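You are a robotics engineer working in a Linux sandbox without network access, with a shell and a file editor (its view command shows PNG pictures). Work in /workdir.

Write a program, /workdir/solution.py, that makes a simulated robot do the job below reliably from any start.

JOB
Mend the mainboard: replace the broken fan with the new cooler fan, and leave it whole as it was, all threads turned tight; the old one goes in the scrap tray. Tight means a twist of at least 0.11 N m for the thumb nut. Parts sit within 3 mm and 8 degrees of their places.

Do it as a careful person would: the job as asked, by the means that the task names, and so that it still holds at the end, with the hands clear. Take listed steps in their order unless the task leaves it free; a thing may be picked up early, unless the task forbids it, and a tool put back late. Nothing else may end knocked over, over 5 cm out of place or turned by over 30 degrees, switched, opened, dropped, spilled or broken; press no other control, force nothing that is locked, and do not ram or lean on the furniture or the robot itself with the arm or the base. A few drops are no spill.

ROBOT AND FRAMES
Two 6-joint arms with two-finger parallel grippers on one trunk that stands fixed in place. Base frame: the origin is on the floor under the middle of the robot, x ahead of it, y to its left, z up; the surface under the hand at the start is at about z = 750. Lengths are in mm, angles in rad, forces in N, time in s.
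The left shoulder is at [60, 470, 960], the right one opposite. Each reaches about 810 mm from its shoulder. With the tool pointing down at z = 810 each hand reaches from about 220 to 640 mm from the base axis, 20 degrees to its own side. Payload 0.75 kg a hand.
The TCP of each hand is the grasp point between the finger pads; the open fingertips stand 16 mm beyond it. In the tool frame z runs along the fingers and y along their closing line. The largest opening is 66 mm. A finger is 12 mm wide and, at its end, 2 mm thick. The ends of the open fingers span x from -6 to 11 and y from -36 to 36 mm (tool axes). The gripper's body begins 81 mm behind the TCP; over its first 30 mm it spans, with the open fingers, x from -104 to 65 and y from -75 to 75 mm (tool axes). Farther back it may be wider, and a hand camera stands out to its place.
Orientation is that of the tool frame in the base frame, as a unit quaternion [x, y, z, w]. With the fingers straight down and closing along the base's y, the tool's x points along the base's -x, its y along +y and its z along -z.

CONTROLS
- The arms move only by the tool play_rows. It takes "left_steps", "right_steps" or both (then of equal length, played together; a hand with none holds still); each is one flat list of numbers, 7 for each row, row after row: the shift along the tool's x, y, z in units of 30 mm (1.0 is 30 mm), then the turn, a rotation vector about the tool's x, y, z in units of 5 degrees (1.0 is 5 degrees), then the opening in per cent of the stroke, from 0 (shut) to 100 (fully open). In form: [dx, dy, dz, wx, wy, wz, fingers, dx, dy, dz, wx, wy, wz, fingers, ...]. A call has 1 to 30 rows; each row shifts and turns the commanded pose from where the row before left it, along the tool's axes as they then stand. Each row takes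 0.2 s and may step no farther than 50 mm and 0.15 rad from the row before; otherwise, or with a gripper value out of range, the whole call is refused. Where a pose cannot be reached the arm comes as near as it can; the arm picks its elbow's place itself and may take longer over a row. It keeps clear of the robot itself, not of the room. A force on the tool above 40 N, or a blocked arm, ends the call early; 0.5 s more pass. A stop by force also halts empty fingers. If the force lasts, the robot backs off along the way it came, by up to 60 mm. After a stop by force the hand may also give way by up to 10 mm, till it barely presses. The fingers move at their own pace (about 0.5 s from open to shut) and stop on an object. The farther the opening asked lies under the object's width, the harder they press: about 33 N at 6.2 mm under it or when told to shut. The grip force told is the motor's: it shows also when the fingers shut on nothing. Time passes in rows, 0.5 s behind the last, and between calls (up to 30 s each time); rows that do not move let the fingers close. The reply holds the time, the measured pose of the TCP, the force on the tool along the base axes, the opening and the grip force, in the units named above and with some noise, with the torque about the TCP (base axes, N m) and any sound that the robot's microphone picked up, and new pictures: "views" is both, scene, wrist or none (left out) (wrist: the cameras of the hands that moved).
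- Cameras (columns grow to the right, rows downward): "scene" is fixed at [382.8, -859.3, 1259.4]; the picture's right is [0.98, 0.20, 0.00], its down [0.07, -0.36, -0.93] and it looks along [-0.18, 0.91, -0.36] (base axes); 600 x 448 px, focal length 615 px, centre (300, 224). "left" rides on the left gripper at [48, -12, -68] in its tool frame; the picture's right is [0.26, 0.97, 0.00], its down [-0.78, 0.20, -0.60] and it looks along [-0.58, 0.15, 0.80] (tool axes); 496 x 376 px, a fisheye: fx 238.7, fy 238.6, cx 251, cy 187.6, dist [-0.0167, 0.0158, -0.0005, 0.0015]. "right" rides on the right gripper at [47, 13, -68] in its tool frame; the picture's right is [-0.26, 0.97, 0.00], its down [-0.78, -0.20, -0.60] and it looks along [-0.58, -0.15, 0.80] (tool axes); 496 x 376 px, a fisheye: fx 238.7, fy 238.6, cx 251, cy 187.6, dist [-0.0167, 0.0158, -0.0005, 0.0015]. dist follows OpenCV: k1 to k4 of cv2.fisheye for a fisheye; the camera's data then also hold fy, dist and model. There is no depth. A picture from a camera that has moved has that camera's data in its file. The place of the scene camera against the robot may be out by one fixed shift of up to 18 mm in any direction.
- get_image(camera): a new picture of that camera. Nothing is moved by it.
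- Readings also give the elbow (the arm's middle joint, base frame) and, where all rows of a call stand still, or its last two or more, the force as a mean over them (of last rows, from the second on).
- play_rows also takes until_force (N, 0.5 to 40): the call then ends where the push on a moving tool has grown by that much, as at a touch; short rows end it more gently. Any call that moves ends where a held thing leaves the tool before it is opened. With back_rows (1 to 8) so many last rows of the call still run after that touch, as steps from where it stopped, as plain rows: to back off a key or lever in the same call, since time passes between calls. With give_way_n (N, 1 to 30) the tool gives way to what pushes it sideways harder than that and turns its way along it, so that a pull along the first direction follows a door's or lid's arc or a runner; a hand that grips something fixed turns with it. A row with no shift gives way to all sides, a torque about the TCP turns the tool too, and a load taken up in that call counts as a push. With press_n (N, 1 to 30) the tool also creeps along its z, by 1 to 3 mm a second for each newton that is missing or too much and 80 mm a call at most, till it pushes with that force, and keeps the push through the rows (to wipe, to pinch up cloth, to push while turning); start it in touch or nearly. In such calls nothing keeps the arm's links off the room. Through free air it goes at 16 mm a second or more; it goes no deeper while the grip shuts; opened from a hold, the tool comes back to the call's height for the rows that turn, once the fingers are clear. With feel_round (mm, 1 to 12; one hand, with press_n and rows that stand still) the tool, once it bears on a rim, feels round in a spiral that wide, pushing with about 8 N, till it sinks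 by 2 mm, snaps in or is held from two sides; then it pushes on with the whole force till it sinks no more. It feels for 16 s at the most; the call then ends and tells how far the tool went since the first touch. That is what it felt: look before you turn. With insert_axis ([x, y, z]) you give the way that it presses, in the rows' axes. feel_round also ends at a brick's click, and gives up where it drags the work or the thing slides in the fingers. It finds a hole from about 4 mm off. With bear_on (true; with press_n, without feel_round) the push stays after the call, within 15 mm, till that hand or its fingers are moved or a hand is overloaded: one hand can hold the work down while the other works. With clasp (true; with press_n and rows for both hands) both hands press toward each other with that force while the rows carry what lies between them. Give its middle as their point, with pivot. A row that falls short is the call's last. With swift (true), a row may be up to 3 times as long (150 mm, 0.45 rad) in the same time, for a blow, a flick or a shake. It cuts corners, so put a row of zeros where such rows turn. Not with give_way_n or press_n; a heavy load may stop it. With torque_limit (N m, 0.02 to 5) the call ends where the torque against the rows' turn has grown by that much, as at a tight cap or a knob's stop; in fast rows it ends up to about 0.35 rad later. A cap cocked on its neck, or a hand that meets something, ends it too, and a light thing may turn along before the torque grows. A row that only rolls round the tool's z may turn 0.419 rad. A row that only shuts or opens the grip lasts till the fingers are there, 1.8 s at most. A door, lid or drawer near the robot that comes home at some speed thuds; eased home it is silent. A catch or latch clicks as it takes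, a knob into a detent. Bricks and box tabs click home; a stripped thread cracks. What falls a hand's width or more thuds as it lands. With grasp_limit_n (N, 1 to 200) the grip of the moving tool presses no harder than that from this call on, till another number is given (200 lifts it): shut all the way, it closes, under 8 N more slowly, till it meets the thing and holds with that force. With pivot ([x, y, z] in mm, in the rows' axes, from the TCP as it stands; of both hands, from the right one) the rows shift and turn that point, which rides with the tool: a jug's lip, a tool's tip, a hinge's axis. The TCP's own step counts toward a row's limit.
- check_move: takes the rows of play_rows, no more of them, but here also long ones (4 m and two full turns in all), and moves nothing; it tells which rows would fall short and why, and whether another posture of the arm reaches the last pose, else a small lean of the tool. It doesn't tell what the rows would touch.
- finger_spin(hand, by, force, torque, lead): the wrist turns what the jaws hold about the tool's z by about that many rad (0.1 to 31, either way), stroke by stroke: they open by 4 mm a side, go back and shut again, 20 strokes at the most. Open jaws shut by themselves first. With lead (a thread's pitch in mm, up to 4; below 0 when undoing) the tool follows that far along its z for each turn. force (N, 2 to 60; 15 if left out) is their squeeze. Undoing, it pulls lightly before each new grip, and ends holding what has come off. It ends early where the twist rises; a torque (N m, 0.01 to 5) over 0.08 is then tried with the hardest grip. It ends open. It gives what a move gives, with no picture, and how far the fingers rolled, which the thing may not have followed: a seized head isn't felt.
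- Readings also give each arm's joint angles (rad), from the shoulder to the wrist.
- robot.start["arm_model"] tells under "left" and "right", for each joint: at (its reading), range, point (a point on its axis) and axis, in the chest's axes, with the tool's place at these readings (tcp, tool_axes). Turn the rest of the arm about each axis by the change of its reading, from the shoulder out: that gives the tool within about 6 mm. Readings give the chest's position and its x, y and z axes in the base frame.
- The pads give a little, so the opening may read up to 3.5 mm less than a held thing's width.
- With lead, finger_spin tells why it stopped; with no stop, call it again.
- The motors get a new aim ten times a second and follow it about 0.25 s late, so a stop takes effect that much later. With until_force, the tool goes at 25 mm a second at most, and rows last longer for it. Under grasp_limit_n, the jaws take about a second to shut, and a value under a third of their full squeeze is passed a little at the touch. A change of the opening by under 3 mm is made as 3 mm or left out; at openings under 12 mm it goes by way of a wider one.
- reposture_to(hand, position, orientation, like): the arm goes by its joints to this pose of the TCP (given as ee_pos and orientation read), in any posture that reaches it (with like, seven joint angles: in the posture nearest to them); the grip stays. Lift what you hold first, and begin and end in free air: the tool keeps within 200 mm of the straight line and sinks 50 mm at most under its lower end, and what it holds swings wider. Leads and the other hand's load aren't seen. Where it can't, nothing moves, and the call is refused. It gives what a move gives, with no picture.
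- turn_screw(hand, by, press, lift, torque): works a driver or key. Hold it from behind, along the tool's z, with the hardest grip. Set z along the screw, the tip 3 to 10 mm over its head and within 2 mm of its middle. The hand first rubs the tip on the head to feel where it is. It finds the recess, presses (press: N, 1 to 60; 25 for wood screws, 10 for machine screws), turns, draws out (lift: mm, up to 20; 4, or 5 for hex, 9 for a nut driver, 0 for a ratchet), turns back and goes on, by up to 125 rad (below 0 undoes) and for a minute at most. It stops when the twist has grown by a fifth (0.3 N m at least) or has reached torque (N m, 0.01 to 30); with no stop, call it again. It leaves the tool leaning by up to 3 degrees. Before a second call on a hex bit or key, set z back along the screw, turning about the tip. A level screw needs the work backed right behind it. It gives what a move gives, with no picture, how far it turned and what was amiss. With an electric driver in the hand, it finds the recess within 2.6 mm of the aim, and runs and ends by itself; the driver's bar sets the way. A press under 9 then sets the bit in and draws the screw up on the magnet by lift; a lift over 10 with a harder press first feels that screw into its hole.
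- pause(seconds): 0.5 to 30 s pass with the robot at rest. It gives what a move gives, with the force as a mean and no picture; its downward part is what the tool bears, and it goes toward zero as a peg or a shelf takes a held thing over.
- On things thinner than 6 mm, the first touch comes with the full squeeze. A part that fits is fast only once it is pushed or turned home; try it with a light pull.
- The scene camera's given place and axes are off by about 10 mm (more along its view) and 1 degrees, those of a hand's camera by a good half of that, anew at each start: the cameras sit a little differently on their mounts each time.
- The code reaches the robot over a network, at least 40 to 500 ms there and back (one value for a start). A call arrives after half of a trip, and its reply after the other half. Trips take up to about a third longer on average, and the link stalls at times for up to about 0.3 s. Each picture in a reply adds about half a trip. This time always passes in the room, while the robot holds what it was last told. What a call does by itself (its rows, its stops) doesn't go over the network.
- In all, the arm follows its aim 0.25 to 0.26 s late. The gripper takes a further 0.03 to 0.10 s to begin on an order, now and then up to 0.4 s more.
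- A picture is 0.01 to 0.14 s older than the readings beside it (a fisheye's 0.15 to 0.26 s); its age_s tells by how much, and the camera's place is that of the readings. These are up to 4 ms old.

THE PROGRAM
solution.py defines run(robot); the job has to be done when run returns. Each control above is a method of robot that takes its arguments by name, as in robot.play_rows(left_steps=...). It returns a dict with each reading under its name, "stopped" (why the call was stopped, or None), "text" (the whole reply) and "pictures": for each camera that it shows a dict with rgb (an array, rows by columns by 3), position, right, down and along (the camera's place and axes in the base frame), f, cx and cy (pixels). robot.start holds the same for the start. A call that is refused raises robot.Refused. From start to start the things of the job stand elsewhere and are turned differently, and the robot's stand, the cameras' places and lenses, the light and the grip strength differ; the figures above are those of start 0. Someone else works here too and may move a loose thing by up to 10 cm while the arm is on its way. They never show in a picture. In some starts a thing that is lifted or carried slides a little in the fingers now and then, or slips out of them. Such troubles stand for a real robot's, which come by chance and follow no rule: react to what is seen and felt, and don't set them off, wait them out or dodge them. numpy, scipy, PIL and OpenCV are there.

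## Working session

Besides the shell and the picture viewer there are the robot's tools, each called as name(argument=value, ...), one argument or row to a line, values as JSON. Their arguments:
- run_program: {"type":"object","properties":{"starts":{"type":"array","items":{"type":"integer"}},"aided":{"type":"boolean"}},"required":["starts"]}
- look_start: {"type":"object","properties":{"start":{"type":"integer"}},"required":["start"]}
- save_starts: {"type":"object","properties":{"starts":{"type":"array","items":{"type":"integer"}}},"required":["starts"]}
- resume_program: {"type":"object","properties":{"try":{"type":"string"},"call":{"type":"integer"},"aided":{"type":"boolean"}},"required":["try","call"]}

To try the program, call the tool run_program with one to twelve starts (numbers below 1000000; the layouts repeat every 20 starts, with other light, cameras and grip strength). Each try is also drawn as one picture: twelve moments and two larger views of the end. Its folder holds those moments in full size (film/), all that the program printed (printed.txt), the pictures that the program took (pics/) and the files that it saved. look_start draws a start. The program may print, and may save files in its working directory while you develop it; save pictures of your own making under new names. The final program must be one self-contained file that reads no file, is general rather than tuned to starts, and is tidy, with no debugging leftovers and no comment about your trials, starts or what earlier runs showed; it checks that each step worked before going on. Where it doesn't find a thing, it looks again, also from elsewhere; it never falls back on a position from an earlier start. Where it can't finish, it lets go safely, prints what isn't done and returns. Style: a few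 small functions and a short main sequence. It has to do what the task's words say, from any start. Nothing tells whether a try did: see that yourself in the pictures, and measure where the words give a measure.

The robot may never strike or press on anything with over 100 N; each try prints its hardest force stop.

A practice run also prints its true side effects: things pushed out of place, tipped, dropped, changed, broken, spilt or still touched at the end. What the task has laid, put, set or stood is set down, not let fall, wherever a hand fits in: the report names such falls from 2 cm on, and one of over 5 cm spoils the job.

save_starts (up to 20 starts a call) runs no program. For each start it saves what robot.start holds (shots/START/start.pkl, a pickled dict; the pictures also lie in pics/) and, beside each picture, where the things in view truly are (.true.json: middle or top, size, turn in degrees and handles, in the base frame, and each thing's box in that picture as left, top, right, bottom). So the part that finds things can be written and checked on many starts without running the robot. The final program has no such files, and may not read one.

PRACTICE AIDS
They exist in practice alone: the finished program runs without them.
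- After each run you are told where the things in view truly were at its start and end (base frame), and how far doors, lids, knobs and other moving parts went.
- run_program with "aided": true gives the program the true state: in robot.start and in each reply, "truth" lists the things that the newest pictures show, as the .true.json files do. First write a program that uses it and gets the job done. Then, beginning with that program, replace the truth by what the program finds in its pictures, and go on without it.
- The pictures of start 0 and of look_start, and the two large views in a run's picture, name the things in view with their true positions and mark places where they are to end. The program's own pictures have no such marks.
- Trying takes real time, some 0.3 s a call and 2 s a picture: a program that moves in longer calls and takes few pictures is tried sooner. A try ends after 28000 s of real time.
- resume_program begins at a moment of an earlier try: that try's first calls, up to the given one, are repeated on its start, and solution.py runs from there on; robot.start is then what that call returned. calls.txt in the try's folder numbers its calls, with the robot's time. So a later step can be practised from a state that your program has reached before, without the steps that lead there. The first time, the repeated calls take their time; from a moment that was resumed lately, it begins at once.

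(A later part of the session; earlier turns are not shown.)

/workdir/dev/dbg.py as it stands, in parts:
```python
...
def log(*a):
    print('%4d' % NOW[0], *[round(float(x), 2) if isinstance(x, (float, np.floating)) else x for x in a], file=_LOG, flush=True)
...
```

```bash
cd /workdir && cat src/a_geometry.py src/b_models.py src/c_vision.py
```

```text
"""Replace the mainboard's broken fan with the new one and build the stack up again."""
from contextlib import suppress

import cv2
import numpy as np
from scipy.ndimage import distance_transform_edt, gaussian_filter1d, map_coordinates
from scipy.optimize import least_squares
from scipy.spatial.transform import Rotation

inv, norm = np.linalg.inv, np.linalg.norm
TABLE = 750.0
DICE = np.random.default_rng(0)


class Mishap(Exception):
    """Something did not go as planned; the step begins again."""


# ---------------------------------------------------------------- poses

def pose(place=(0, 0, 0), turn=(0, 0, 0)):
    T = np.eye(4)
    T[:3, :3], T[:3, 3] = Rotation.from_rotvec(turn).as_matrix(), place
    return T


def upright(x, y, z, yaw=0.0):
    return pose((x, y, z), (0, 0, yaw))


def turn_of(T):
    return Rotation.from_matrix(T[:3, :3]).as_rotvec()


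def yaw_of(T):
    return np.arctan2(T[1, 0] - T[0, 1], T[0, 0] + T[1, 1])


def raised(T, height):
    return pose((0, 0, height)) @ T


def levelled(T):
    return upright(*T[:3, 3], yaw_of(T))


def apart(A, B):
    return norm(A[:2, 3] - B[:2, 3])


def apply(T, points):
    return np.asarray(points, float) @ T[:3, :3].T + T[:3, 3]


def hand_down(place, yaw=0.0, lean=0.0):
    """Tool pose with the fingers down, leaning about their closing line."""
    return upright(*place, yaw) @ pose(turn=(0, np.pi - lean, 0))


# ---------------------------------------------------------------- shapes of the things
# A shape is a table of edge points: x, y, outward normal, foot and top height,
# the colour direction in which the inside is brighter, and a flag for thin lines.

ANY, BRIGHT, GOLD = (0, 0, 0), (1, .5, 1), (1, .7, -.3)


def prism(x, y, half_x, half_y, radius, foot, top, tint=ANY, step=3.0):
    """Upright box with rounded corners; a foot of nan is not seen."""
    rows = []
    for angle in np.arange(4) * np.pi / 2:
        n = np.array([np.cos(angle), np.sin(angle)])
        t = np.array([-n[1], n[0]])
        out, half = abs(n) @ (half_x, half_y), abs(t) @ (half_x, half_y) - radius
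        for s in np.linspace(-half, half, round(2 * half / step) + 2)[1:-1]:
            rows.append([*(out * n + s * t), *n])
        count = max(2, round(radius * 1.6 / step)) if radius else 0
        for k in range(count):
            d = np.cos((k + .5) * np.pi / 2 / count) * n + np.sin((k + .5) * np.pi / 2 / count) * t
            rows.append([*((out - radius) * n + half * t + radius * d), *d])
    rest = [foot, top, *(np.array(tint) / max(norm(tint), 1)), 0]
    return np.c_[np.array(rows) + (x, y, 0, 0), np.tile(rest, (len(rows), 1))]


def disc(x, y, radius, foot, top, tint=ANY, step=1.0):
    return prism(x, y, radius, radius, radius, foot, top, tint, step)


def stripe(a, b, z, tint, count=20):
    t = np.subtract(b, a) / norm(np.subtract(b, a))
    rest = [-t[1], t[0], z, z, *(np.array(tint) / norm(tint)), 1]
    return np.c_[np.linspace(a, b, count), np.tile(rest, (count, 1))]


def block(half, radius, foot, top):
    """Corners of a square block with rounded edges."""
    outline = prism(0, 0, half, half, radius, foot, top, step=99)
    return np.vstack([outline[:, [0, 1, 4]], outline[:, [0, 1, 5]]])


# The mainboard on its mat, about the foot of the fan stack.
BOARD = np.vstack(
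    [prism(.1, 0, 94.8, 99.75, 0, np.nan, 8.1, (-1, 0, 1), 5),
     prism(.2, 0, 84.8, 84.8, 0, 16.7, 17.4, (-1, -.4, -1), 5),
     prism(-3.95, -77.9, 26.1, 5.05, 0, np.nan, 30.8, BRIGHT),
     disc(-51.8, 0, 10.6, np.nan, 21.7, BRIGHT, 3),
     stripe((-72, -16), (-72, 66), 28.6, GOLD)]
    + [stripe((-60, y), (50, y), 23.75, GOLD) for y in (-65.9, -55.9)]
    + [prism(x, y, 2.75, 2.8, 0, np.nan, 27.7, BRIGHT) for x in (-67.2, 55.6) for y in (-65.9, -55.9)]
    + [disc(-26 + 12.48 * k, 61.9, 3.35, 26.5, 26.5, BRIGHT, 3) for k in range(6)]
    + [prism(x, y, half, half, 0, 17.6, 19.1, (.5, -1, .3))
       for x, y, half in ((-54.75, -34.95, 8.9), (-53.25, 25.4, 4.4), (-52.8, 52.9, 6.95))]
    + [prism(74.9, y, 11.1, half, 0, top, top, BRIGHT) for y, half, top in
       ((-56, 7, 47.6), (-24, 16, 30.6), (9.9, 9, 45.6), (34.9, 9, 45.6), (57.9, 8, 33.6))])
# What stands in the hand's way on it: middle, half sizes and top.
BOARD_BOXES = ((0, 0, 95, 100, 18), (-4, -78, 26, 5, 31), (-6, -61, 64, 9, 28), (-72, 25, 5, 45, 29),
               (5, 55, 36, 12, 27), (75, 2, 11, 65, 48), (0, 0, 31, 31, 121))
STUDS, STUD_TOP = ((-20, 20), (20, -20)), 110.6
TRAY, TRAY_FLOOR = (65, 65, 30), 4.0  # half sizes and top of the scrap tray; height of its floor

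# One finger with the jaws shut, in the tool frame: corners round it, and points of its outline in the hand's camera.
TIP, PAD = 16.0, 3.5  # how far the fingertips stand beyond the TCP, and the middle of the pads beside it
FINGER = np.array([(9, 0, TIP), (-2, 0, TIP), (9, 2, TIP), (-2, 2, TIP), (16, 8, -11), (-12, 0, -17), (25, 0, -38),
                   (25, 14, -38), (-25, 0, -50), (-25, 14, -50), (32, 0, -48), (32, 18, -48)], float)
FINGER_OUTLINE = np.vstack([np.linspace((8.6, .85, TIP), (13.2, 7.7, -4), 9)[1:],
                            np.linspace((8.6, 0, TIP), (-1.4, 0, TIP), 7)[1:-1],
                            np.linspace((-1.4, 0, TIP), (-5, 0, -4), 9)[1:]])
GRIPPER = np.array([(x, y, -81) for x in np.linspace(-104, 65, 6) for y in np.linspace(-75, 75, 5)]
                   + [(x, y, -60) for x in (35, 70) for y in (-35, 0, 35)]
                   + [(x, y, z) for x, z in ((-165, -100), (-165, -130), (50, -200)) for y in (-40, 40)])
TRUNK = 160.0  # the hands stay farther ahead than this


def fingers(width, finger=FINGER):
    return [(finger + (0, width / 2, 0)) * (1, side, 1) for side in (1, -1)]


class Part:
    """A loose part. Its frame is the middle of its foot; `seat` is its place on the board."""

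    def __init__(self, name, half, height, seat, hues=None, hue_radius=5.0, seated=True):
        self.name, self.half, self.height, self.seat = name, half, height, upright(*seat)
        self.hues, self.hue_radius = hues, hue_radius
        self.round, self.threaded = half < 20, "nut" in name
        self.opening = min(2 * half + 13, 64)
        self.body = block(half, 4, 0, height)
        self.seated, self.place = seated, None  # `place` is where it lies when off its seat
        self.found = self.astray = False  # a part gone astray may lie askew and on top of other things
        if self.round:
            foot, bore = (2.8, 2.1) if self.threaded else (0, 2.7)
            lines = [disc(0, 0, half, foot, height), disc(0, 0, half, height, np.nan),
                     disc(0, 0, bore, height, height, step=.7)]
        else:
            lines = [prism(0, 0, half, half, 4, 0, height, step=2), disc(0, 0, 22.5, height, height, step=4)]
            lines += [disc(x, y, 2.45, height, height) for x in (-20, 20) for y in (-20, 20)]
            lines += [disc(0, 0, 8.4, height, height, step=1.5)] * ("fan" in name)
        self.shape = np.vstack(lines)

    def lose(self, near):
        self.seated, self.found, self.astray, self.place = False, False, True, levelled(near)

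    def grip(self, yaw=0.0, lean=0.0):
        """The tool's pose against the part, with the fingertips a little over its foot."""
        return hand_down((0, 0, 1.2 + 5 * abs(np.sin(lean))), yaw, lean) @ pose((-PAD, 0, -TIP))

# ---------------------------------------------------------------- seeing

GOOD_FIT = .7  # share of an outline on the picture's edges that leaves no doubt


class View:
    """A picture of a hand's camera, with the hand's pose at the time."""

    def __init__(self, picture, tool, mount, width):
        self.lens, self.image = picture, picture["rgb"].astype("f4")
        self.tool, self.camera, self.width = tool, tool @ mount, width
        self.to_camera = inv(self.camera)
        rows, columns = np.indices(self.image.shape[:2])
        dark_rim = np.hypot(columns - picture["cx"], rows - picture["cy"]) > 240
        self.whole = (~dark_rim).astype("u1")
        self.clear = self.without([apply(tool, finger) for finger in fingers(width)], self.whole, 3)

    def pixels(self, points):
        return project(self.lens, apply(self.to_camera, points))

    def without(self, bodies, clear=None, margin=2):
        """Mask of the picture less what these convex bodies hide."""
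        clear = (self.clear if clear is None else clear).copy()
        for body in bodies:
            hull = cv2.convexHull(self.pixels(body).round().astype("i4"))
            cv2.fillConvexPoly(clear, hull, 0)
            cv2.polylines(clear, [hull], True, 0, 2 * margin + 1)
        return clear

    def plan(self, centre, half, z, grain, hidden=()):
        """The plane at height z as seen from above: its points, colours and where it shows."""
        steps = np.arange(-half, half + grain / 2, grain)
        points = np.stack(np.meshgrid(centre[0] + steps, centre[1] + steps, [z], indexing="ij"), -1)[:, :, 0]
        uv = self.pixels(points)
        return points, sample(self.image, uv), sample(self.without(hidden), uv) > 0

    def edges(self, T, shape, reach, clear):
        """Outline points of a shape at T, and the picture's edges next to them."""
        eye = apply(inv(T), self.camera[:3, 3])
        front = ((eye[:2] - shape[:, :2]) * shape[:, 2:4]).sum(1) > 0
        P = np.c_[shape[:, :2], np.where(front, shape[:, 4], shape[:, 5])]
        shape, P = shape[~np.isnan(P[:, 2])], P[~np.isnan(P[:, 2])]
        uv = self.pixels(apply(T, P))
        along = self.pixels(apply(T, P + shape[:, [3, 2, 2]] * (-.1, .1, 0))) - uv
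        along /= norm(along, axis=1, keepdims=True)
        across = along[:, ::-1] * (-1, 1)
        s = np.arange(-reach - 3, reach + 3.1, .5)
        line = uv[:, None] + s[:, None] * across[:, None]
        colours = sum(sample(self.image, line + k * along[:, None]) for k in (-1, 0, 1)) / 3
        slope = -2 * gaussian_filter1d(colours, 1.4, axis=1, order=1)
        lines = shape[:, 9] > 0
        slope[lines] = -6 * gaussian_filter1d(colours[lines], 2, axis=1, order=2)
        tint = shape[:, None, 6:9]
        e = np.where(tint.any(2), (slope * tint).sum(2), norm(slope, axis=2))
        peak = (e > np.roll(e, 1, 1)) & (e >= np.roll(e, -1, 1)) & (abs(s) <= reach)
        score = peak * e * np.exp(-.5 * (s / reach) ** 2)
        i, j = np.arange(len(P)), score.argmax(1)
        a, b, c = e[i, j - 1], e[i, j], e[i, j + 1]
        shift = s[j] + .25 * (a - c) / np.minimum(a - 2 * b + c, -1e-6)
        shown = sample(clear, uv[:, None])[:, 0] > 0
        found = shown & (score[i, j] > 2.5)
        return P[found], (uv + shift[:, None] * across)[found], across[found], shown

    def fit(self, guess, shape, spread, reaches, clear, in_view):
        """Pose at which the shape's outline lies on the picture's edges, and the share of it that does.

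        The share counts against what shows of the outline, but against `in_view` of it at least."""
        x, firmness = np.zeros(6), np.diag(1 / np.square(spread))
        nudges = np.array([.05] * 3 + [5e-4] * 3)
        for reach in reaches:
            P, uv, across, shown = self.edges(guess @ pose(x[:3], x[3:]), shape, reach, clear)

            def miss(x):
                return ((self.pixels(apply(guess @ pose(x[:3], x[3:]), P)) - uv) * across).sum(1)

            start, first = x, miss(x)
            J = np.stack([miss(x + d) - first for d in np.diag(nudges)], 1) / nudges
            for width in np.geomspace(reach / 1.5, reach / 5, 6):
                r = first + J @ (x - start)
                w = 1 / (1 + (r / width) ** 2) ** 2 / (reach / 3) ** 2
                x = x - np.linalg.solve(J.T @ (w[:, None] * J) + firmness, J.T @ (w * r) + firmness @ x)
        return guess @ pose(x[:3], x[3:]), (abs(miss(x)) < .7).sum() / max(shown.sum(), in_view * len(shown))


def project(lens, P):
    """Where points of a fisheye camera's frame show in its picture."""
    r = np.hypot(P[..., 0], P[..., 1]) + 1e-9
    angle = np.arctan2(r, P[..., 2])
    scale = angle * np.polyval([*lens["dist"][::-1], 1], angle ** 2) / r
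    return P[..., :2] * scale[..., None] * (lens["f"], lens["fy"]) + (lens["cx"], lens["cy"])


def finger_misfit(views):
    """A function of the camera's mount: by how many pixels it misses the fingers, which are dark in all views."""
    grey = np.max([view.image for view in views], (0, 3))
    grey = cv2.resize(grey, None, fx=3, fy=3, interpolation=cv2.INTER_CUBIC)
    dark = grey < .9 * np.percentile(grey[300:900, 300:1200], [10, 70]).mean()
    outside = (distance_transform_edt(~dark) - distance_transform_edt(dark) + dark - .5) / 3
    outline = np.vstack(fingers(views[-1].width, FINGER_OUTLINE))

    def misfit(mount):
        uv = project(views[-1].lens, apply(inv(mount), outline))
        return map_coordinates(outside, 3 * uv.T[::-1] + 1, order=1, mode="nearest")
    return misfit


def sample(image, uv):
    return cv2.remap(image, uv[..., 0].astype("f4"), uv[..., 1].astype("f4"), cv2.INTER_LINEAR)


def largest_patch(points, mask):
    """Middle, side lengths and turn of the rectangle round the largest patch of a mask."""
    mask = cv2.morphologyEx(mask.astype("u1"), cv2.MORPH_CLOSE, np.ones((9, 9)))
    count, labels, stats, _ = cv2.connectedComponentsWithStats(mask)
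    if count < 2:
        return (0, 0), (0, 0), 0
    middle, sides, degrees = cv2.minAreaRect(points[labels == 1 + stats[1:, 4].argmax()][:, :2].astype("f4"))
    return middle, sides, np.radians((degrees + 45) % 90 - 45)


def fit_board(view, guess, hidden=(), tries=5, least=GOOD_FIT):
    """The pose near a guess at which the board fits the picture best, or None."""
    heat_sink, stack = block(31, 1, 18, 47.6), block(28, 8, 47, 118)
    best, best_share = None, least
    for attempt in range(tries):
        T = guess @ pose(*DICE.normal(size=(2, 3)) * [[4, 4, 10], [.07, .07, .04]]) if attempt else guess
        for reaches in ((14, 10, 7, 5, 3), (3, 2, 1.5)):
            clear = view.without([apply(T, heat_sink), apply(T, stack), *hidden])
            T, share = view.fit(T, BOARD, [15, 15, 15, .1, .1, .1], reaches, clear, .25)
        if share > best_share:
            best, best_share = T, share
        if best_share > GOOD_FIT:
            break
    log('  board', best_share, attempt, None if best is None else show(inv(guess) @ best))
    return best


def search_board(view):
    """The board's pose from the largest green patch of the picture, or None."""
    points, colours, shown = view.plan(view.tool[:2, 3], 400, TABLE + 17, 2)
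    red, green, blue = np.moveaxis(colours, 2, 0)
    middle, sides, yaw = largest_patch(points, shown & (green > 1.25 * red + 5) & (green > 1.1 * blue))
    for quarter in (0, 1, -1, 2) if min(sides) > 100 else ():
        board = fit_board(view, upright(*middle, TABLE, yaw + quarter * np.pi / 2), tries=40)
        if board is not None:
            return board
    return None


def search_tray(view, near, hidden=()):
    """The tray's pose, where its square takes in the most yellow and the least else, or None."""
    points, colours, shown = view.plan(near, 300, TABLE + 18, 3, hidden)
    red, green, blue = np.moveaxis(colours, 2, 0)
    yellow = (blue < .45 * red) & (green > .65 * red) & (green < 1.05 * red) & (red > 50)
    votes = (shown * (2 * yellow - 1)).astype("f4")
    yaws, spots = np.radians(np.arange(-45, 45, 5)), np.arange(-96, 97, 3)
    squares = [(spots[:, None] + 1j * spots) * np.exp(-1j * yaw) for yaw in yaws]
    squares = [(np.maximum(abs(s.real), abs(s.imag)) < TRAY[0]).astype("f4") for s in squares]
    scores = np.array([cv2.filter2D(votes, -1, square / square.sum()) for square in squares])
    k, i, j = np.unravel_index(scores.argmax(), scores.shape)
    log('  tray', scores.max(), points[i, j], np.degrees(yaws[k]))
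    return upright(*points[i, j, :2], TABLE, yaws[k]) if scores.max() > (.15 if hidden else .4) else None


def has_colour(view, part, T):
    """Whether the top of a part at T shows in the part's colour."""
    ring = apply(T, disc(0, 0, part.hue_radius, 0, part.height)[:, [0, 1, 5]])
    colour = np.median(sample(view.image, view.pixels(ring)[None]), 1, keepdims=True)
    hue, saturation, _ = cv2.cvtColor(colour, cv2.COLOR_RGB2HSV)[0, 0]
    if part.hues is None:
        return saturation < .3
    return saturation > .15 and (hue - part.hues[0]) % 360 < part.hues[1] - part.hues[0]


def fit_part(view, part, guesses, spread, tries=1, least=.5, possible=lambda T: True):
    """The pose near one of the guesses at which a part fits the picture best, or None."""
    best, best_share = None, least
    for attempt in range(tries):
        for guess in guesses:
            T = guess @ pose(*np.reshape(DICE.normal(size=6) * spread, (2, 3))) if attempt else guess
            T, share = view.fit(T, part.shape, spread, (6, 4, 3, 2, 1.5), view.whole, .9)
            if share > best_share and has_colour(view, part, T) and possible(T):
                best, best_share = T, share
        if best_share > GOOD_FIT:
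            break
    log('  fit', part.name, best_share, attempt, None if best is None else show(inv(guesses[0]) @ best))
    return best


def likely_places(view, part, near, reach):
    """Poses of a part lying about as high as `near` at which its outline matches the picture, the best first."""
    points, colours, shown = view.plan(near[:2, 3], reach + 35, near[2, 3] + part.height, 1)
    slope = (cv2.Sobel(colours, -1, 0, 1) + 1j * cv2.Sobel(colours, -1, 1, 0)) / 8
    field = shown * (slope ** 2).sum(2) / ((abs(slope) ** 2).sum(2) + 40)
    yaws = yaw_of(near) + np.radians([0] if part.round else np.arange(-45, 45, 5))
    scores = []
    for yaw in yaws:
        spot, normal = (part.shape[:, :4].copy().view(complex) * np.exp(1j * yaw)).T
        stencil = np.zeros((71, 71), complex)
        np.add.at(stencil, (35 + spot.real.round().astype(int), 35 + spot.imag.round().astype(int)), normal ** 2)
        scores.append(sum(cv2.filter2D(f(field).astype("f4"), -1, f(stencil).astype("f4")) for f in (np.real, np.imag)))
    score, turn = np.max(scores, 0) / len(part.shape), np.argmax(scores, 0)
    peaks = np.argwhere((score == cv2.dilate(score, np.ones((15, 15)))) & (score > .3))
    log('  peaks', np.sort(score[tuple(peaks.T)])[::-1][:3])
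    return [upright(*points[i, j, :2], near[2, 3], yaws[turn[i, j]])
            for i, j in sorted(peaks, key=lambda peak: -score[tuple(peak)])[:20]]


def bare_spots(view, wish, radius):
    """Points of the bench with this much bare wood round them; roomy ones near the wished one first."""
    points, colours, shown = view.plan(wish, 280, TABLE, 2)
    red, green, blue = np.moveaxis(cv2.blur(colours, (3, 3)) + 1, 2, 0)
    warmth = red / blue - 1
    wood = shown & (warmth > .1) & (warmth < 1.4) & (green < 1.02 * red) & (green > .62 * red)
    if wood.any():
        wood &= (red > .6 * np.median(red[wood])) & (warmth > .35 * np.median(warmth[wood]))
    room = 2 * cv2.distanceTransform(np.pad(wood, 1).astype("u1"), cv2.DIST_L2, 5)[1:-1:4, 1:-1:4]
    spots, room = points[::4, ::4][room > radius, :2], room[room > radius]
    return spots[np.argsort(norm(spots - wish, axis=1) - 5 * np.minimum(room, radius + 14))]
```

```bash
cd /workdir && cat src/e_calibrate.py src/f_bench.py; cat dev/tw2.py; cat dev/dbg.py; cat dev/ed.py; cat dev/fin.py
```

```text
# ---------------------------------------------------------------- getting to know the arms

HOME = {"left": hand_down((230, 290, 1010), -.4), "right": hand_down((330, -500, 1000))}
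SIGHTS = ((0, 0, 0), (0, .4, 0), (0, 0, 1.2), (0, 0, 2.4), (-1, .35, .3), (1, .35, -.3), (0, 0, -2.4), (0, 0, -1.2))


def headroom(T):
    """Whether the hand keeps clear of the lamp and the shelf at the far left of the bench."""
    return (apply(T, [(0, 0, -80), (-150, 0, -110)]) @ (1, .5, 0)).max() < 500


def look_at(arm, target, distance, swing=0.0, lean=0.0, roll=0.0):
    """A view of the target from a pose within reach, or None."""
    heading = np.arctan2(*(target[:2] - arm.points[0, :2])[::-1])
    for more in np.arange(0, 1.01, .1):
        T = upright(*target, heading) @ pose(turn=(0, -more, 0)) @ hand_down((0, 0, 0), swing, lean * (1 - .6 * more))
        T = T @ pose(turn=(0, 0, roll)) @ pose(-arm.mount[:3, 3] - (distance + 230 * more) * np.array([-.25, 0, .97]))
        if T[2, 3] > CLEAR + 5 and headroom(T) and arm.joints_for(T) is not None:
            arm.travel(T)
            return arm.look()
    return None


def find_board(arm):
    """Look for the board from several places."""
    for x, y in ((340, -200), (430, -300), (290, -150), (380, -130), (320, -400)):
        arm.travel(hand_down((x, y, 1010), lean=-.25))
        view = arm.look()
        board = search_board(view)
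        if board is not None:
            return view, board
    raise Mishap("the mainboard is not to be seen")


def calibrate(arm, board, sights):
    """Look at the board from all round to learn the arm's errors. Returns the board's pose."""
    nominal = arm.mount
    for sight in SIGHTS:
        if sights:
            board = arm.calibrate(sights, board, nominal)
        view = look_at(arm, apply(board, (0, 0, 20)), 225, *sight)
        if view is not None:
            seen = fit_board(view, board, tries=20, least=.55)  # glare may hide a third of it from afar
            seen = search_board(view) if seen is None else seen
            if seen is not None:
                sights.append((arm.q, view, seen))
    if len(sights) < 5:
        raise Mishap(f"the {arm.side} hand's camera cannot make out the mainboard")
    return arm.calibrate(sights, board, nominal)


def align(arms, boards):
    """Find the offsets of the shoulders at which both arms have the board at one place. Returns that place."""
    def turned(angles):
        return [upright(*arm.points[0], angle) @ pose(-arm.points[0]) @ board
                for arm, board, angle in zip(arms, boards, angles)]

    def misfit(angles):
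        A, B = turned(angles)
        return np.r_[(A - B)[:2, 3], 100 * yaw_of(inv(A) @ B)]

    angles = least_squares(misfit, [0, 0]).x
    log('aligned', np.degrees(angles), misfit(angles), show(turned(angles)[0]))
    for arm, angle in zip(arms, angles):
        arm.offsets[0] += angle * arm.axes[0, 2]
    return turned(angles)[0]


# ---------------------------------------------------------------- the bench

MIDDLE = np.array([300.0, 0.0])  # both hands reach the bench about here
ROUND_ABOUT = np.array([(0, 0), (70, 110), (70, -110), (-50, 150), (-50, -150), (160, 0), (60, 280), (60, -280)])


class Bench:
    """The two arms and what they know of the things."""

    def __init__(self, robot):
        self.left, self.right = Arm(robot, "left"), Arm(robot, "right")
        self.board = self.tray = None
        self.old_fan = Part("broken fan", 25, 15, (0, 0, 47.6), (5, 45))
        self.new_fan = Part("cooler fan", 25, 15, (0, 0, 47.6), (95, 175), seated=False)
        self.covers = [Part("air duct", 25, 14, (0, 0, 62.6), (195, 255), 24),
                       Part("dust filter", 25, 9, (0, 0, 76.6)), Part("grille", 25, 8, (0, 0, 85.6))]
        self.covers += [Part("spacer", 6.5, 10, (*stud, 93.6), (30, 75), 4.6) for stud in STUDS]
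        self.covers += [Part("thumb nut", 9, 12, (*stud, 103.6), (-25, 16)) for stud in STUDS]

    def use(self, arm):
        """Get the other arm out of this one's way."""
        other = self.left if arm is self.right else self.right
        if apart(other.tool, HOME[other.side]) > 60:
            other.travel(HOME[other.side])
        return arm

    def nearer_arm(self, point):
        return self.use(self.left if point[1] > 0 else self.right)

    def others(self, but=None):
        """The parts whose places are known, with those places."""
        return [(part, self.board @ part.seat if part.seated else part.place)
                for part in (self.old_fan, self.new_fan, *self.covers) if part is not but and (part.seated or part.found)]

    def see_board(self, arm, view):
        """Take the board's pose from a view."""
        hidden = [apply(view.tool @ arm.held, arm.load.body)] if arm.load else []
        seen = fit_board(view, self.board, hidden)
        if seen is None:
            raise Mishap("the mainboard is not where it was")
        self.board = seen

    def spot_on_bench(self, view, part, reach):
        """The pose of a part that lies flat within reach of its last place, or None."""
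        spread = [3, 3, .7, .01, .01, 1e-4] if part.round else [3, 3, 2, .01, .01, .05]
        for guess in likely_places(view, part, part.place, reach):
            if all(apart(guess, place) > other.half for other, place in self.others(part)):
                seen = fit_part(view, part, [guess], spread)
                if seen is not None:
                    return levelled(seen)
        return None

    def spot_astray(self, view, part, reach):
        """The pose of a part that may lie askew and at any height, or None."""
        def possible(T):
            free = all(apart(T, place) > 13 or abs(T - place)[2, 3] > (35 if part.round else 6) for place in taken)
            return free and apart(T, part.place) < reach

        taken = [place for other, place in self.others(part) if other.hues == part.hues]
        taken += [self.board @ part.seat] * part.threaded  # a nut on its stud is not to be pulled
        spread = [2, 2, 4, .01, .01, 1e-4] if part.round else [3, 3, 6, .2, .2, .05]
        levels = (upright(*part.place[:2, 3], TABLE + z, yaw_of(part.place)) for z in range(0, 125, 8))
        guesses = [guess for level in levels for guess in likely_places(view, part, level, reach)[:3]]
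        seen = fit_part(view, part, [part.place, *guesses], spread, 4, .68, possible)
        return None if seen is None else raised(seen, max(self.board[2, 3] - seen[2, 3], 0))

    def see_part(self, view, part, reach):
        """Look for a part within reach of its last place, and note where it is."""
        seen = (self.spot_astray if part.astray else self.spot_on_bench)(view, part, reach)
        part.found = seen is not None
        if part.found:
            part.place = seen
            log('seen', part.name, show(part.place), part.astray)
        return part.found

    def views_round(self, place, distance):
        for shift in ROUND_ABOUT:
            target = np.r_[place[:2, 3] + shift, TABLE]
            view = look_at(self.nearer_arm(target), target, distance)
            if view is not None:
                yield view, target[:2]

    def find_part(self, part):
        """Make sure that a part's place is known, looking further and further round its last one."""
        sights = (self.see_part(view, part, 130 if part.astray else 260) for view, _ in self.views_round(part.place, 240))
        if not (part.seated or part.found or any(sights)):
            part.lose(part.place @ pose(DICE.normal(size=3) * 15))
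            raise Mishap(f"the {part.name} is not to be seen")

    def find_tray(self):
        if self.tray is None:
            trays = (search_tray(*sight) for sight in self.views_round(upright(*MIDDLE + (60, 180), 0), 320))
            self.tray = next((tray for tray in trays if tray is not None), None)
        if self.tray is None:
            raise Mishap("the scrap tray is not to be seen")

    def room(self, part, place, grip):
        """How far the open hand stays from the things round a part when it grips it at this place."""
        def distance(points, T, size):
            P = apply(inv(T), points)
            return (np.c_[abs(P[:, :2]), P[:, 2]] - size).max(1).min()

        body = apply(place @ grip, GRIPPER)
        if body[:, 0].min() < TRUNK or body[:, 2].min() < TABLE + 15:
            return 0
        hand = np.vstack([body, apply(place @ grip, np.vstack(fingers(part.opening)))])
        boxes = [(self.board @ pose((x, y, 0)), size) for x, y, *size in BOARD_BOXES]
        boxes += [(T, (other.half, other.half, other.height)) for other, T in self.others(part)]
        boxes += [] if self.tray is None else [(self.tray, TRAY)]
        return min(distance(hand, *box) for box in boxes if distance([place[:3, 3]], *box) > 4)

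    def works(self, arm, part, place, grip):
        return self.room(part, place, grip) > 2 and arm.reaches(place @ grip)

    def grips(self, arm, part, place):
        """The grips with which this arm can take a part there, the plainest and roomiest first."""
        choice = [(min(self.room(part, place, part.grip(yaw, lean)), 7) - 8 * abs(lean) - abs(yaw) / 2, yaw, lean)
                  for yaw in np.radians([0, 90, -90, 180]) for lean in (0, .2, -.2, .4, -.4, .6, -.6)]
        grips = (part.grip(yaw, lean) for _, yaw, lean in sorted(choice, reverse=True))
        return (grip for grip in grips if self.works(arm, part, place, grip))

    def free_places(self, arm, part, wish):
        """Bare places for a part near a wished one, turned like the board."""
        for shift in ROUND_ABOUT[:3]:
            view = look_at(self.use(arm), np.r_[wish + shift, TABLE], 320)
            for spot in [] if view is None else bare_spots(view, wish, part.half + 14):
                place = upright(*spot, self.board[2, 3], yaw_of(self.board))
                if spot[0] > TRUNK + 95 and all(apart(place, T) > other.half + part.half + 24 for other, T in self.others()):
                    yield place
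import sys,glob,numpy as np
for d in sorted(sum([glob.glob('/workdir/runs/'+a+'*') for a in sys.argv[2:]],[])):
    seq=[];force=None
    for l in open(d+'/log.txt'):
        w=l.split()
        if w[1]=='=====': seq=[]
        if w[1]=='shut' and 'nut' in l: force=w[5]
        if w[1]=='twist': seq.append(list(map(float,w[2:6])))
        if w[1]=='nut': seq.append('|%s'%w[3])
        if w[1]=='tight' and int(w[3])>=int(sys.argv[1]):
            T=[s for s in seq if not isinstance(s,str)];idle=np.median([t[1] for t in T[:15]]);idle2=np.median([t[2] for t in T[:15]])
            k=next((i for i,s in enumerate(seq) if not isinstance(s,str) and s[1]>.13),len(seq))
            print(d.split('/')[-1],'grip',force,'idle %.2f %.2f'%(idle,idle2),w[2:],'\n   ',' '.join(s if isinstance(s,str) else '%.1f:%d/%d(%.1f)'%(s[0],100*s[1],100*s[2],s[3]) for s in seq[max(0,k-3):]))
import pickle, time, os, sys, re
np.set_printoptions(precision=2, suppress=True, linewidth=200)
_LOG = open('log.txt', 'w'); CALLS = [0]; NOW = [0.]; SHOTS = []
def show(T): return np.r_[T[:3, 3], np.degrees(turn_of(T))]
def log(*a):
    print('%4d' % NOW[0], *[round(float(x), 2) if isinstance(x, (float, np.floating)) else x for x in a], file=_LOG, flush=True)
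def truth(reply, *names):
    return [(t['name'], t.get('centre', t.get('top')), t.get('yaw'), t.get('tilt')) for t in reply.get('truth', []) if not names or any(n in t['name'] for n in names)]
def words(r):
    return ' | '.join(l for l in r['text'].splitlines() if not l.startswith(('left_', 'right_', 'chest', 't:', 'truth', 'left joints', 'right joints')))[:600]
def checkpoint(bench, step, part):
    log('=====', step.__name__, part.name, 'call', CALLS[0])
    keep = [(A, A.__dict__.pop('robot'), A.__dict__.pop('reply')) for A in (bench.left, bench.right)]
    plain = lambda o: {k: v for k, v in o.__dict__.items() if k != 'load'}
    parts = [bench.old_fan, bench.new_fan, *bench.covers]
    pickle.dump(dict(left=plain(bench.left), right=plain(bench.right), board=bench.board, tray=bench.tray, parts=[(p.seated, p.place, p.found) for p in parts], step=step.__name__, part=parts.index(part), t=NOW[0]), open('cp%04d.pkl' % CALLS[0], 'wb'))
    for A, r, reply in keep: A.robot, A.reply = r, reply
_read, _look, _run = Arm.read, Arm.look, run
def read(self, reply):
    if reply is not self.robot.start:
        CALLS[0] += 1; NOW[0] = reply['t']
        if re.sub(r"stops so far[^|]*", "", words(reply)).strip(): log('WORDS', words(reply))
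    return _read(self, reply)
def look(self):
    v = _look(self)
    fr = sys._getframe(1)
    SHOTS.append(dict(tag=fr.f_code.co_name + '<' + fr.f_back.f_code.co_name, call=CALLS[0], side=self.side, pic={k: x for k, x in v.lens.items() if k != 'rgb'}, tool=v.tool, mount=self.mount, width=self.width, truth=self.reply.get('truth'), load=self.load and self.load.name, held=self.held))
    log('look', SHOTS[-1]['tag'], CALLS[0])
    return v
Arm.read, Arm.look = read, look
def run(robot):
    try: _run(robot)
    finally: pickle.dump(SHOTS, open('shots.pkl', 'wb'))
def restore(robot):
    import glob, re
    first = robot.start
    best = None
    for path in open('/workdir/dev/resume.txt').read().split():
        d = pickle.load(open(path, 'rb'))
        if abs(d['t'] - first['t']) < 3 and norm((d['right']['aim'] - np.array(first['right_joint angles'])[JOINTS])) < .08: break
    else: raise Exception('no checkpoint')
    n = re.search(r'start(\d+)', path).group(1)
    class Shim:
        start = pickle.load(open(f'/workdir/shots/{n}/start.pkl', 'rb'))
    bench = Bench(Shim)
    CALLS[0] = int(re.search(r'cp(\d+)', path).group(1))
    for A in (bench.left, bench.right):
        A.__dict__.update(d[A.side]); A.robot = robot; _read(A, first)
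    bench.board, bench.tray = d['board'], d['tray']
    parts = [bench.old_fan, bench.new_fan, *bench.covers]
    for p, s in zip(parts, d['parts']): p.seated, p.place, p.found = s
    return bench, d['step'], parts[d['part']]
def run(robot):
    try:
        if robot.start['t'] < 5: _run(robot)
        else:
            bench, name, part = restore(robot)
            todo = steps_of(bench)
            i = [k for k, (s, p) in enumerate(todo) if s.__name__ == name and p is part][0]
            for step, part in todo[i:i + int(os.environ.get('NSTEPS', open('/workdir/dev/nsteps.txt').read()))]: persist(bench, step, part)
    finally: pickle.dump(SHOTS, open('shots.pkl', 'wb'))
def sub(p,a,b):
    p='/workdir/src/'+p; s=open(p).read(); assert s.count(a)==1,(p,a,s.count(a)); open(p,'w').write(s.replace(a,b))
def cut(p,a,b,new):
    p='/workdir/src/'+p; s=open(p).read(); i=s.index(a); j=s.index(b,i) if b else len(s); open(p,'w').write(s[:i]+new+s[j:])
# true final state from the last pictures of aided runs
exec(open('/workdir/dev/lib.py').read())
for run in sorted(os.path.basename(d) for a in sys.argv[1:] for d in glob.glob(f'/workdir/runs/{a}*')):
    s=shots(run)[-1]
    if not s['truth']: continue
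    b=tr(s,'mainboard')[0];B=upright(*b['centre'][:2],750,np.radians(b['yaw']+90))
    print(run,s['tag'],[(t['name'][:7],*apply(inv(B),t['centre']).round().astype(int).tolist(),round((t['yaw']-b['yaw']+180)%360-180),t.get('tilt',0)) for t in s['truth'] if t['name'] in('cooler fan','air duct','dust filter','fan grille','brass spacer','thumb nut')])
```

```bash
cd /workdir && python3 dev/tw2.py 4 040 | cut -c1-1500
```

```text
040_start1002 grip 33.1 idle 0.02 0.00 ['0.19', '10'] 
    1.2:10/3(16.4) 1.6:4/2(16.4) 2.0:10/11(16.4) 2.4:15/12(16.4) 2.6:17/16(16.4) 2.7:14/15(16.4) 2.7:12/17(16.4) |0.17 -2.6:7/2(16.6) -2.5:10/5(16.4) |0.19 -2.6:8/14(16.6) -2.5:9/12(16.4) |0.25 -2.6:12/9(16.6) -2.5:18/12(16.4) |0.26 -2.6:15/9(16.6) -2.5:9/10(16.4) |0.26 -2.6:20/13(16.6) -2.5:4/5(16.4) |0.22 -2.6:17/14(16.9) -2.5:9/8(16.4) |0.2 -2.6:20/12(16.9) -2.5:5/4(16.6) -2.4:20/18(16.4) |0.28 -2.6:19/16(16.9) -2.5:8/3(16.4) |0.31 -2.6:17/8(16.9) -2.5:3/6(16.4) |0.29 -2.6:19/15(16.9) -2.5:11/4(16.6) -2.4:21/14(16.4) |0.32 -2.6:19/15(16.9) -2.5:12/12(16.6) -2.4:12/10(16.4) -2.3:26/20(16.4) -2.2:33/28(16.4)
040_start1042 grip 32.8 idle 0.04 0.00 ['0.17', '6'] 
    1.6:-2/2(16.4) 2.0:10/5(16.4) 2.4:9/9(16.4) 2.5:21/16(16.4) 2.7:23/15(16.4) 2.7:20/19(16.4) |0.45 -2.6:2/2(16.4) |0.29 -2.6:4/8(16.4) |0.29 -2.4:25/19(16.4) |0.31 -2.6:16/14(16.8) -2.5:13/7(16.4) |0.31 -2.6:18/7(16.8) -2.5:6/5(16.4) |0.19 -2.6:21/15(16.8) -2.5:11/1(16.4)
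040_start1042 grip 33.3 idle 0.02 -0.02 ['0.17', '6'] 
    1.7:5/-7(16.4) 2.1:4/-2(16.4) 2.5:13/8(16.4) 2.6:19/7(16.4) 2.7:21/12(16.4) 2.7:21/12(16.4) |0.75 -2.6:13/5(16.4) |0.76 -2.6:13/-1(16.4) |0.64 -2.6:15/6(16.4) |0.63 -2.6:12/0(16.4)
040_start1075 grip 32.6 idle 0.02 -0.02 ['0.13', '6'] 
    1.7:6/-10(16.4) 2.1:1/-6(16.4) 2.5:5/3(16.4) 2.7:17/7(16.4) |0.95 -2.6:9/0(16.4) |0.92 -2.6:13/-3(16.4) |0.94 -2.6:8/7(16.8) -2.5:17/10(16.4) |0.89 -2.6:16/0(16.8) -2.5:21/8(16.4) |0.89 -2.6:15/-4(16.8) -2.5:19/7(16.4) |1.06 -2.6:9/-5(16.8) -2.5:8/-2(16.4)
```

```bash
cd /workdir && cat > dev/tw3.py <<'EOF'
import sys,glob,numpy as np,collections
C=collections.Counter()
for d in sorted(sum([glob.glob('/workdir/runs/'+a+'*') for a in sys.argv[1:]],[])):
    seq=[]
    try: L=open(d+'/log.txt')
    except: continue
    for l in L:
        w=l.split()
        if len(w)<2: continue
        if w[1]=='=====': seq=[]
        if w[1]=='twist' and len(w)>5: seq.append(list(map(float,w[2:6])))
        if w[1]=='nut': seq.append('|%s'%w[3])
        if w[1]=='tight' or (w[1]=='MISHAP' and seq):
            T=np.array([s for s in seq if not isinstance(s,str)])
            if not len(T): continue
            med=np.median(T[:,3]);C[round(med,1)]+=1
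            if T[:,3].min()<med-.15 or w[1]=='MISHAP':
                ks=[i for i,s in enumerate(seq) if not isinstance(s,str) and s[3]<med-.15]
                k=ks[0] if ks else len(seq)
                print(d.split('/')[-1],w[1:],'med',med,'\n   ',' '.join(s if isinstance(s,str) else '%.1f:%d(%.1f)'%(s[0],100*s[1],s[3]) for s in seq[max(0,k-5):k+14]))
print(C)
EOF
python3 dev/tw3.py 033 034 035 036 037 038 040 | cut -c1-420
```

```text
038_start1045 ['tight', '0.19', '1'] med 16.8 
    |4.85 2.7:-1(16.8) |4.13 2.8:-4(16.6) |3.46 2.8:-2(16.8) |3.02 2.8:3(16.3) |2.31 -2.3:2(16.8) -1.9:1(16.8) -1.5:4(16.8) -1.1:0(16.8) -0.7:7(16.8) -0.3:0(16.8) 0.1:7(16.8) 0.5:5(16.8)
038_start1045 ['tight', '0.2', '0'] med 16.6 
    2.4:11(16.8) 2.5:14(16.8) 2.6:23(16.8) 2.7:24(16.8) |0.89 -2.6:20(16.3) -2.5:21(16.3) -2.4:28(16.6) -2.3:26(16.6)
038_start46 ['tight', '0.25', '0'] med 16.6 
    |5.11 2.8:-2(16.4) |4.41 2.7:1(16.7) |4.04 2.8:3(16.4) |3.08 2.7:2(16.7) |2.71 2.7:10(16.4) |2.12 -2.4:4(16.7) -2.0:9(16.7) -1.6:8(16.7) -1.4:8(16.7)
038_start47 ['tight', '0.18', '1'] med 16.8 
    |4.51 2.8:3(16.5) |4.03 2.8:-2(16.5) |3.57 2.8:1(16.8) |2.85 2.8:-1(16.5) |2.34 -2.3:1(16.8) -1.9:4(16.8) -1.5:6(16.8) -1.1:-2(16.8) -0.7:1(16.8) -0.3:1(16.8)
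038_start48 ['tight', '0.19', '0'] med 16.8 
    |4.41 2.7:0(16.5) |3.81 2.8:6(16.5) |3.33 2.8:-7(16.8) |2.56 2.8:4(16.5) |1.89 -2.3:2(16.8) -1.9:4(16.8) -1.5:1(16.8) -1.1:3(16.8) -0.7:2(16.8) -0.3:11(16.8)
038_start49 ['tight', '0.16', '6'] med 16.8 
    |4.68 2.8:3(16.8) |4.25 2.7:7(16.4) |3.59 2.8:5(16.8) |2.91 2.7:-2(16.4) |2.35 -2.4:-1(16.8) -1.9:1(16.8) -1.6:4(16.8) -1.1:-1(16.8) -0.8:6(16.8) -0.3:6(16.8) 0.0:7(16.8) 0.4:6(16.8)
038_start50 ['tight', '0.23', '1'] med 16.5 
    2.7:24(16.5) |0.27 -2.6:7(16.5) -2.5:25(16.5) -2.4:33(16.5) -2.3:26(16.2)
038_start50 ['tight', '0.25', '0'] med 16.7 
    |4.97 2.7:10(16.7) |4.3 2.7:0(16.5) |3.45 2.8:7(16.7) |3.19 2.7:1(16.5) |2.5 -2.3:2(16.7) -1.9:4(16.7) -1.5:2(16.7) -1.1:-1(16.7) -0.7:3(16.7) -0.3:7(16.7) 0.1:0(16.7) 0.5:4(16.7)
038_start51 ['tight', '0.23', '0'] med 16.5 
    |4.84 2.8:6(16.5) |4.32 2.8:4(16.8) |3.69 2.8:-1(16.2) |3.13 2.8:1(16.8) |2.5 2.8:4(16.5) |2.06 -2.3:5(16.8) -1.9:-1(16.8) -1.5:1(16.8) -1.1:5(16.8) -0.7:-1(16.8) -0.3:3(16.8) 0.1:3(16.8) 0.5:2(16.8)
038_start52 ['tight', '0.21', '0'] med 16.6 
    |4.5 2.8:-2(16.4) |3.86 2.8:-1(16.8) |3.25 2.8:5(16.4) |2.79 2.8:0(16.8) |2.29 -2.3:0(16.6) -1.9:-3(16.4) -1.5:0(16.4) -1.1:5(16.4) -0.7:3(16.4) -0.3:4(16.4)
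038_start52 ['tight', '0.22', '0'] med 16.6 
    |4.95 2.8:1(16.8) |4.51 2.8:8(16.4) |3.81 2.8:3(16.8) |3.36 2.8:12(16.6) |2.63 2.8:5(16.6) |2.09 -2.6:4(16.4) -2.2:4(16.4) -1.8:4(16.4) -1.4:5(16.4) -1.0:1(16.4) -0.6:6(16.4)
038_start54 ['tight', '0.19', '1'] med 16.7 
    1.6:2(16.8) 2.0:5(16.8) 2.5:3(16.8) 2.8:0(16.8) |1.33 -2.4:0(16.4) -1.9:3(16.4) -1.6:5(16.4) -1.1:-4(16.4) -0.8:-2(16.4) -0.3:0(16.4) 0.1:-1(16.4) 0.5:0(16.4) 0.8:7(16.4) 1.2:0(16.4) 1.6:2(16.4) 2.0:4(16.4) 2.5:2(16.4) 2.8:3(16.4)
038_start54 ['tight', '0.19', '0'] med 16.7 
    |4.63 2.7:3(16.4) |4.37 2.8:5(16.8) |3.54 2.8:12(16.5) |3.21 2.7:8(16.8) |2.52 2.7:2(16.7) |1.94 -2.4:-1(16.7) -1.9:-2(16.7) -1.6:-4(16.7) -1.1:1(16.7)
040_start1001 ['tight', '0.19', '0'] med 16.6 
    |5.09 2.8:5(16.4) |4.41 2.8:4(16.9) |3.91 2.8:-1(16.4) |3.38 2.7:3(16.9) |2.58 2.8:5(16.4) |2.06 -2.4:9(16.6) -2.0:9(16.6) -1.8:9(16.6) -1.7:8(16.6)
040_start1001 ['tight', '0.19', '1'] med 16.6 
    |5.13 2.8:2(16.9) |4.55 2.8:0(16.4) |3.94 2.7:6(16.9) |3.45 2.7:-1(16.6) |2.82 2.7:7(16.9) |2.03 -2.4:6(16.4) -1.9:2(16.4) -1.5:0(16.6) -1.1:1(16.6) -0.8:3(16.6) -0.3:-2(16.6)
040_start1002 ['tight', '0.19', '10'] med 16.6 
    |4.44 2.8:-1(16.6) |3.81 2.8:4(16.4) |3.34 2.8:1(16.6) |2.7 2.8:11(16.6) |2.09 -2.4:9(16.6) -2.2:3(16.6) -1.8:6(16.6) -1.4:2(16.6) -1.0:0(16.6) -0.6:9(16.6) -0.2:1(16.6) 0.2:5(16.6)
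040_start1002 ['tight', '0.2', '0'] med 16.6 
    -1.5:4(16.6) -1.1:1(16.6) -0.7:1(16.6) -0.3:4(16.6) 0.1:3(16.6) 0.5:4(16.4) 0.9:-1(16.4) 1.3:8(16.4) 1.7:3(16.4) 2.1:5(16.4) 2.5:4(16.4) 2.8:3(16.4) |1.56 -2.3:1(16.6) -1.9:4(16.6) -1.5:-5(16.6) -1.1:3(16.6) -0.8:10(16.6) -0.3:9(16.6)
040_start1005 ['tight', '0.19', '2'] med 16.8 
    |3.45 2.7:-1(16.8) |2.72 2.7:6(16.8) |2.08 -2.4:6(16.4) -1.9:2(16.4) -1.6:6(16.4) -1.1:1(16.4) -0.8:7(16.4) -0.3:12(16.4) -0.2:8(16.4) -0.1:5(16.4) 0.3:9(16.4) 0.7:8(16.4) 0.8:3(16.4) 1.2:9(16.4) 1.6:11(16.4) 1.7:8(16.4)
040_start1014 ['tight', '0.19', '0'] med 16.6 
    |5.01 2.7:1(16.3) |4.37 2.8:0(16.6) |3.8 2.8:-4(16.3) |3.29 2.8:1(16.6) |2.59 2.7:2(16.6) |1.87 -2.4:4(16.6) -1.9:-4(16.6) -1.6:2(16.6) -1.1:-6(16.6)
040_start1027 ['tight', '0.22', '1'] med 16.5 
    -2.6:12(16.5) -2.5:20(16.5) -2.4:20(16.5) -2.3:26(16.5) -2.2:15(16.5) -2.0:11(16.2) |0.99 -2.6:12(16.8) -2.5:13(16.5) -2.4:9(16.5) -2.3:28(16.5) -2.2:31(16.5) -2.0:20(16.5)
040_start1070 ['tight', '0.19', '2'] med 16.6 
    -1.6:4(16.6) -1.1:3(16.6) -0.8:-1(16.6) -0.3:2(16.6) 0.1:6(16.6) 0.5:0(16.4) 0.8:-2(16.4) 1.2:-3(16.4) 1.6:2(16.4) 2.0:15(16.4) 2.2:5(16.4) 2.3:7(16.4) 2.7:19(16.4) 2.7:16(16.4) |-0.08 -2.6:8(16.6) -2.5:14(16.6) -2.4:15(16.4) |0.02
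040_start1070 ['tight', '0.21', '0'] med 16.6 
    -1.1:-1(16.6) -0.7:6(16.6) -0.3:-2(16.6) 0.1:5(16.6) 0.5:5(16.6) 0.8:3(16.4) 1.2:6(16.4) 1.6:0(16.4) 2.1:1(16.4) 2.5:-1(16.4) 2.7:9(16.4) |0.91 -2.4:-1(16.8) -1.9:0(16.8) -1.6:-1(16.8) -1.1:6(16.8) -0.8:4(16.8) -0.3:5(16.8) 0.1:7(16.8)
040_start1075 ['tight', '0.19', '1'] med 16.8 
    |5.25 2.7:5(16.8) |4.38 2.8:-1(16.4) |3.61 2.8:6(16.8) |3.2 2.8:5(16.4) |2.75 2.7:5(16.8) |2.19 -2.4:4(16.8) -1.9:6(16.8) -1.6:-1(16.8) -1.1:0(16.8) -0.8:6(16.8) -0.3:6(16.8)
040_start1095 ['tight', '0.21', '0'] med 16.6 
    0.8:4(16.6) 1.2:1(16.6) 1.6:2(16.6) 2.0:11(16.6) 2.4:8(16.6) 2.6:14(16.3) 2.7:16(16.3) 2.7:15(16.3) |0.95 -2.6:13(16.6) -2.5:9(16.3) -2.4:24(16.3) -2.3:23(16.3) -2.2:28(16.6)
040_start1095 ['tight', '0.2', '0'] med 16.6 
    2.7:13(16.6) |1.25 -2.4:12(16.6) -2.2:6(16.6) -2.1:9(16.6) -1.7:22(16.3) -1.6:26(16.3) -1.5:28(16.6)
040_start1097 ['tight', '0.19', '0'] med 16.6 
    |4.66 2.8:8(16.6) |4.03 2.8:13(16.6) |3.4 2.8:3(16.3) |2.81 2.8:-2(16.6) |2.33 -2.4:1(16.6) -1.9:2(16.6) -1.5:5(16.6) -1.1:-7(16.6) -0.7:2(16.6) -0.3:6(16.6) 0.1:2(16.6) 0.5:0(16.6) 0.9:4(16.6) 1.3:6(16.6)
040_start1097 ['tight', '0.2', '0'] med 16.6 
    |3.85 2.8:8(16.6) |3.23 2.8:1(16.6) |2.81 2.8:6(16.3) |2.13 -2.3:4(16.6) -1.9:8(16.6) -1.5:-6(16.6) -1.1:-4(16.6) -0.7:8(16.6) -0.3:10(16.6) -0.2:11(16.6) -0.1:7(16.6) 0.0:-2(16.6) 0.4:4(16.6) 0.8:6(16.6) 1.2:10(16.6)
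Counter({np.float64(16.6): 16, np.float64(16.5): 15, np.float64(16.8): 6, np.float64(16.4): 6, np.float64(16.7): 3})
```

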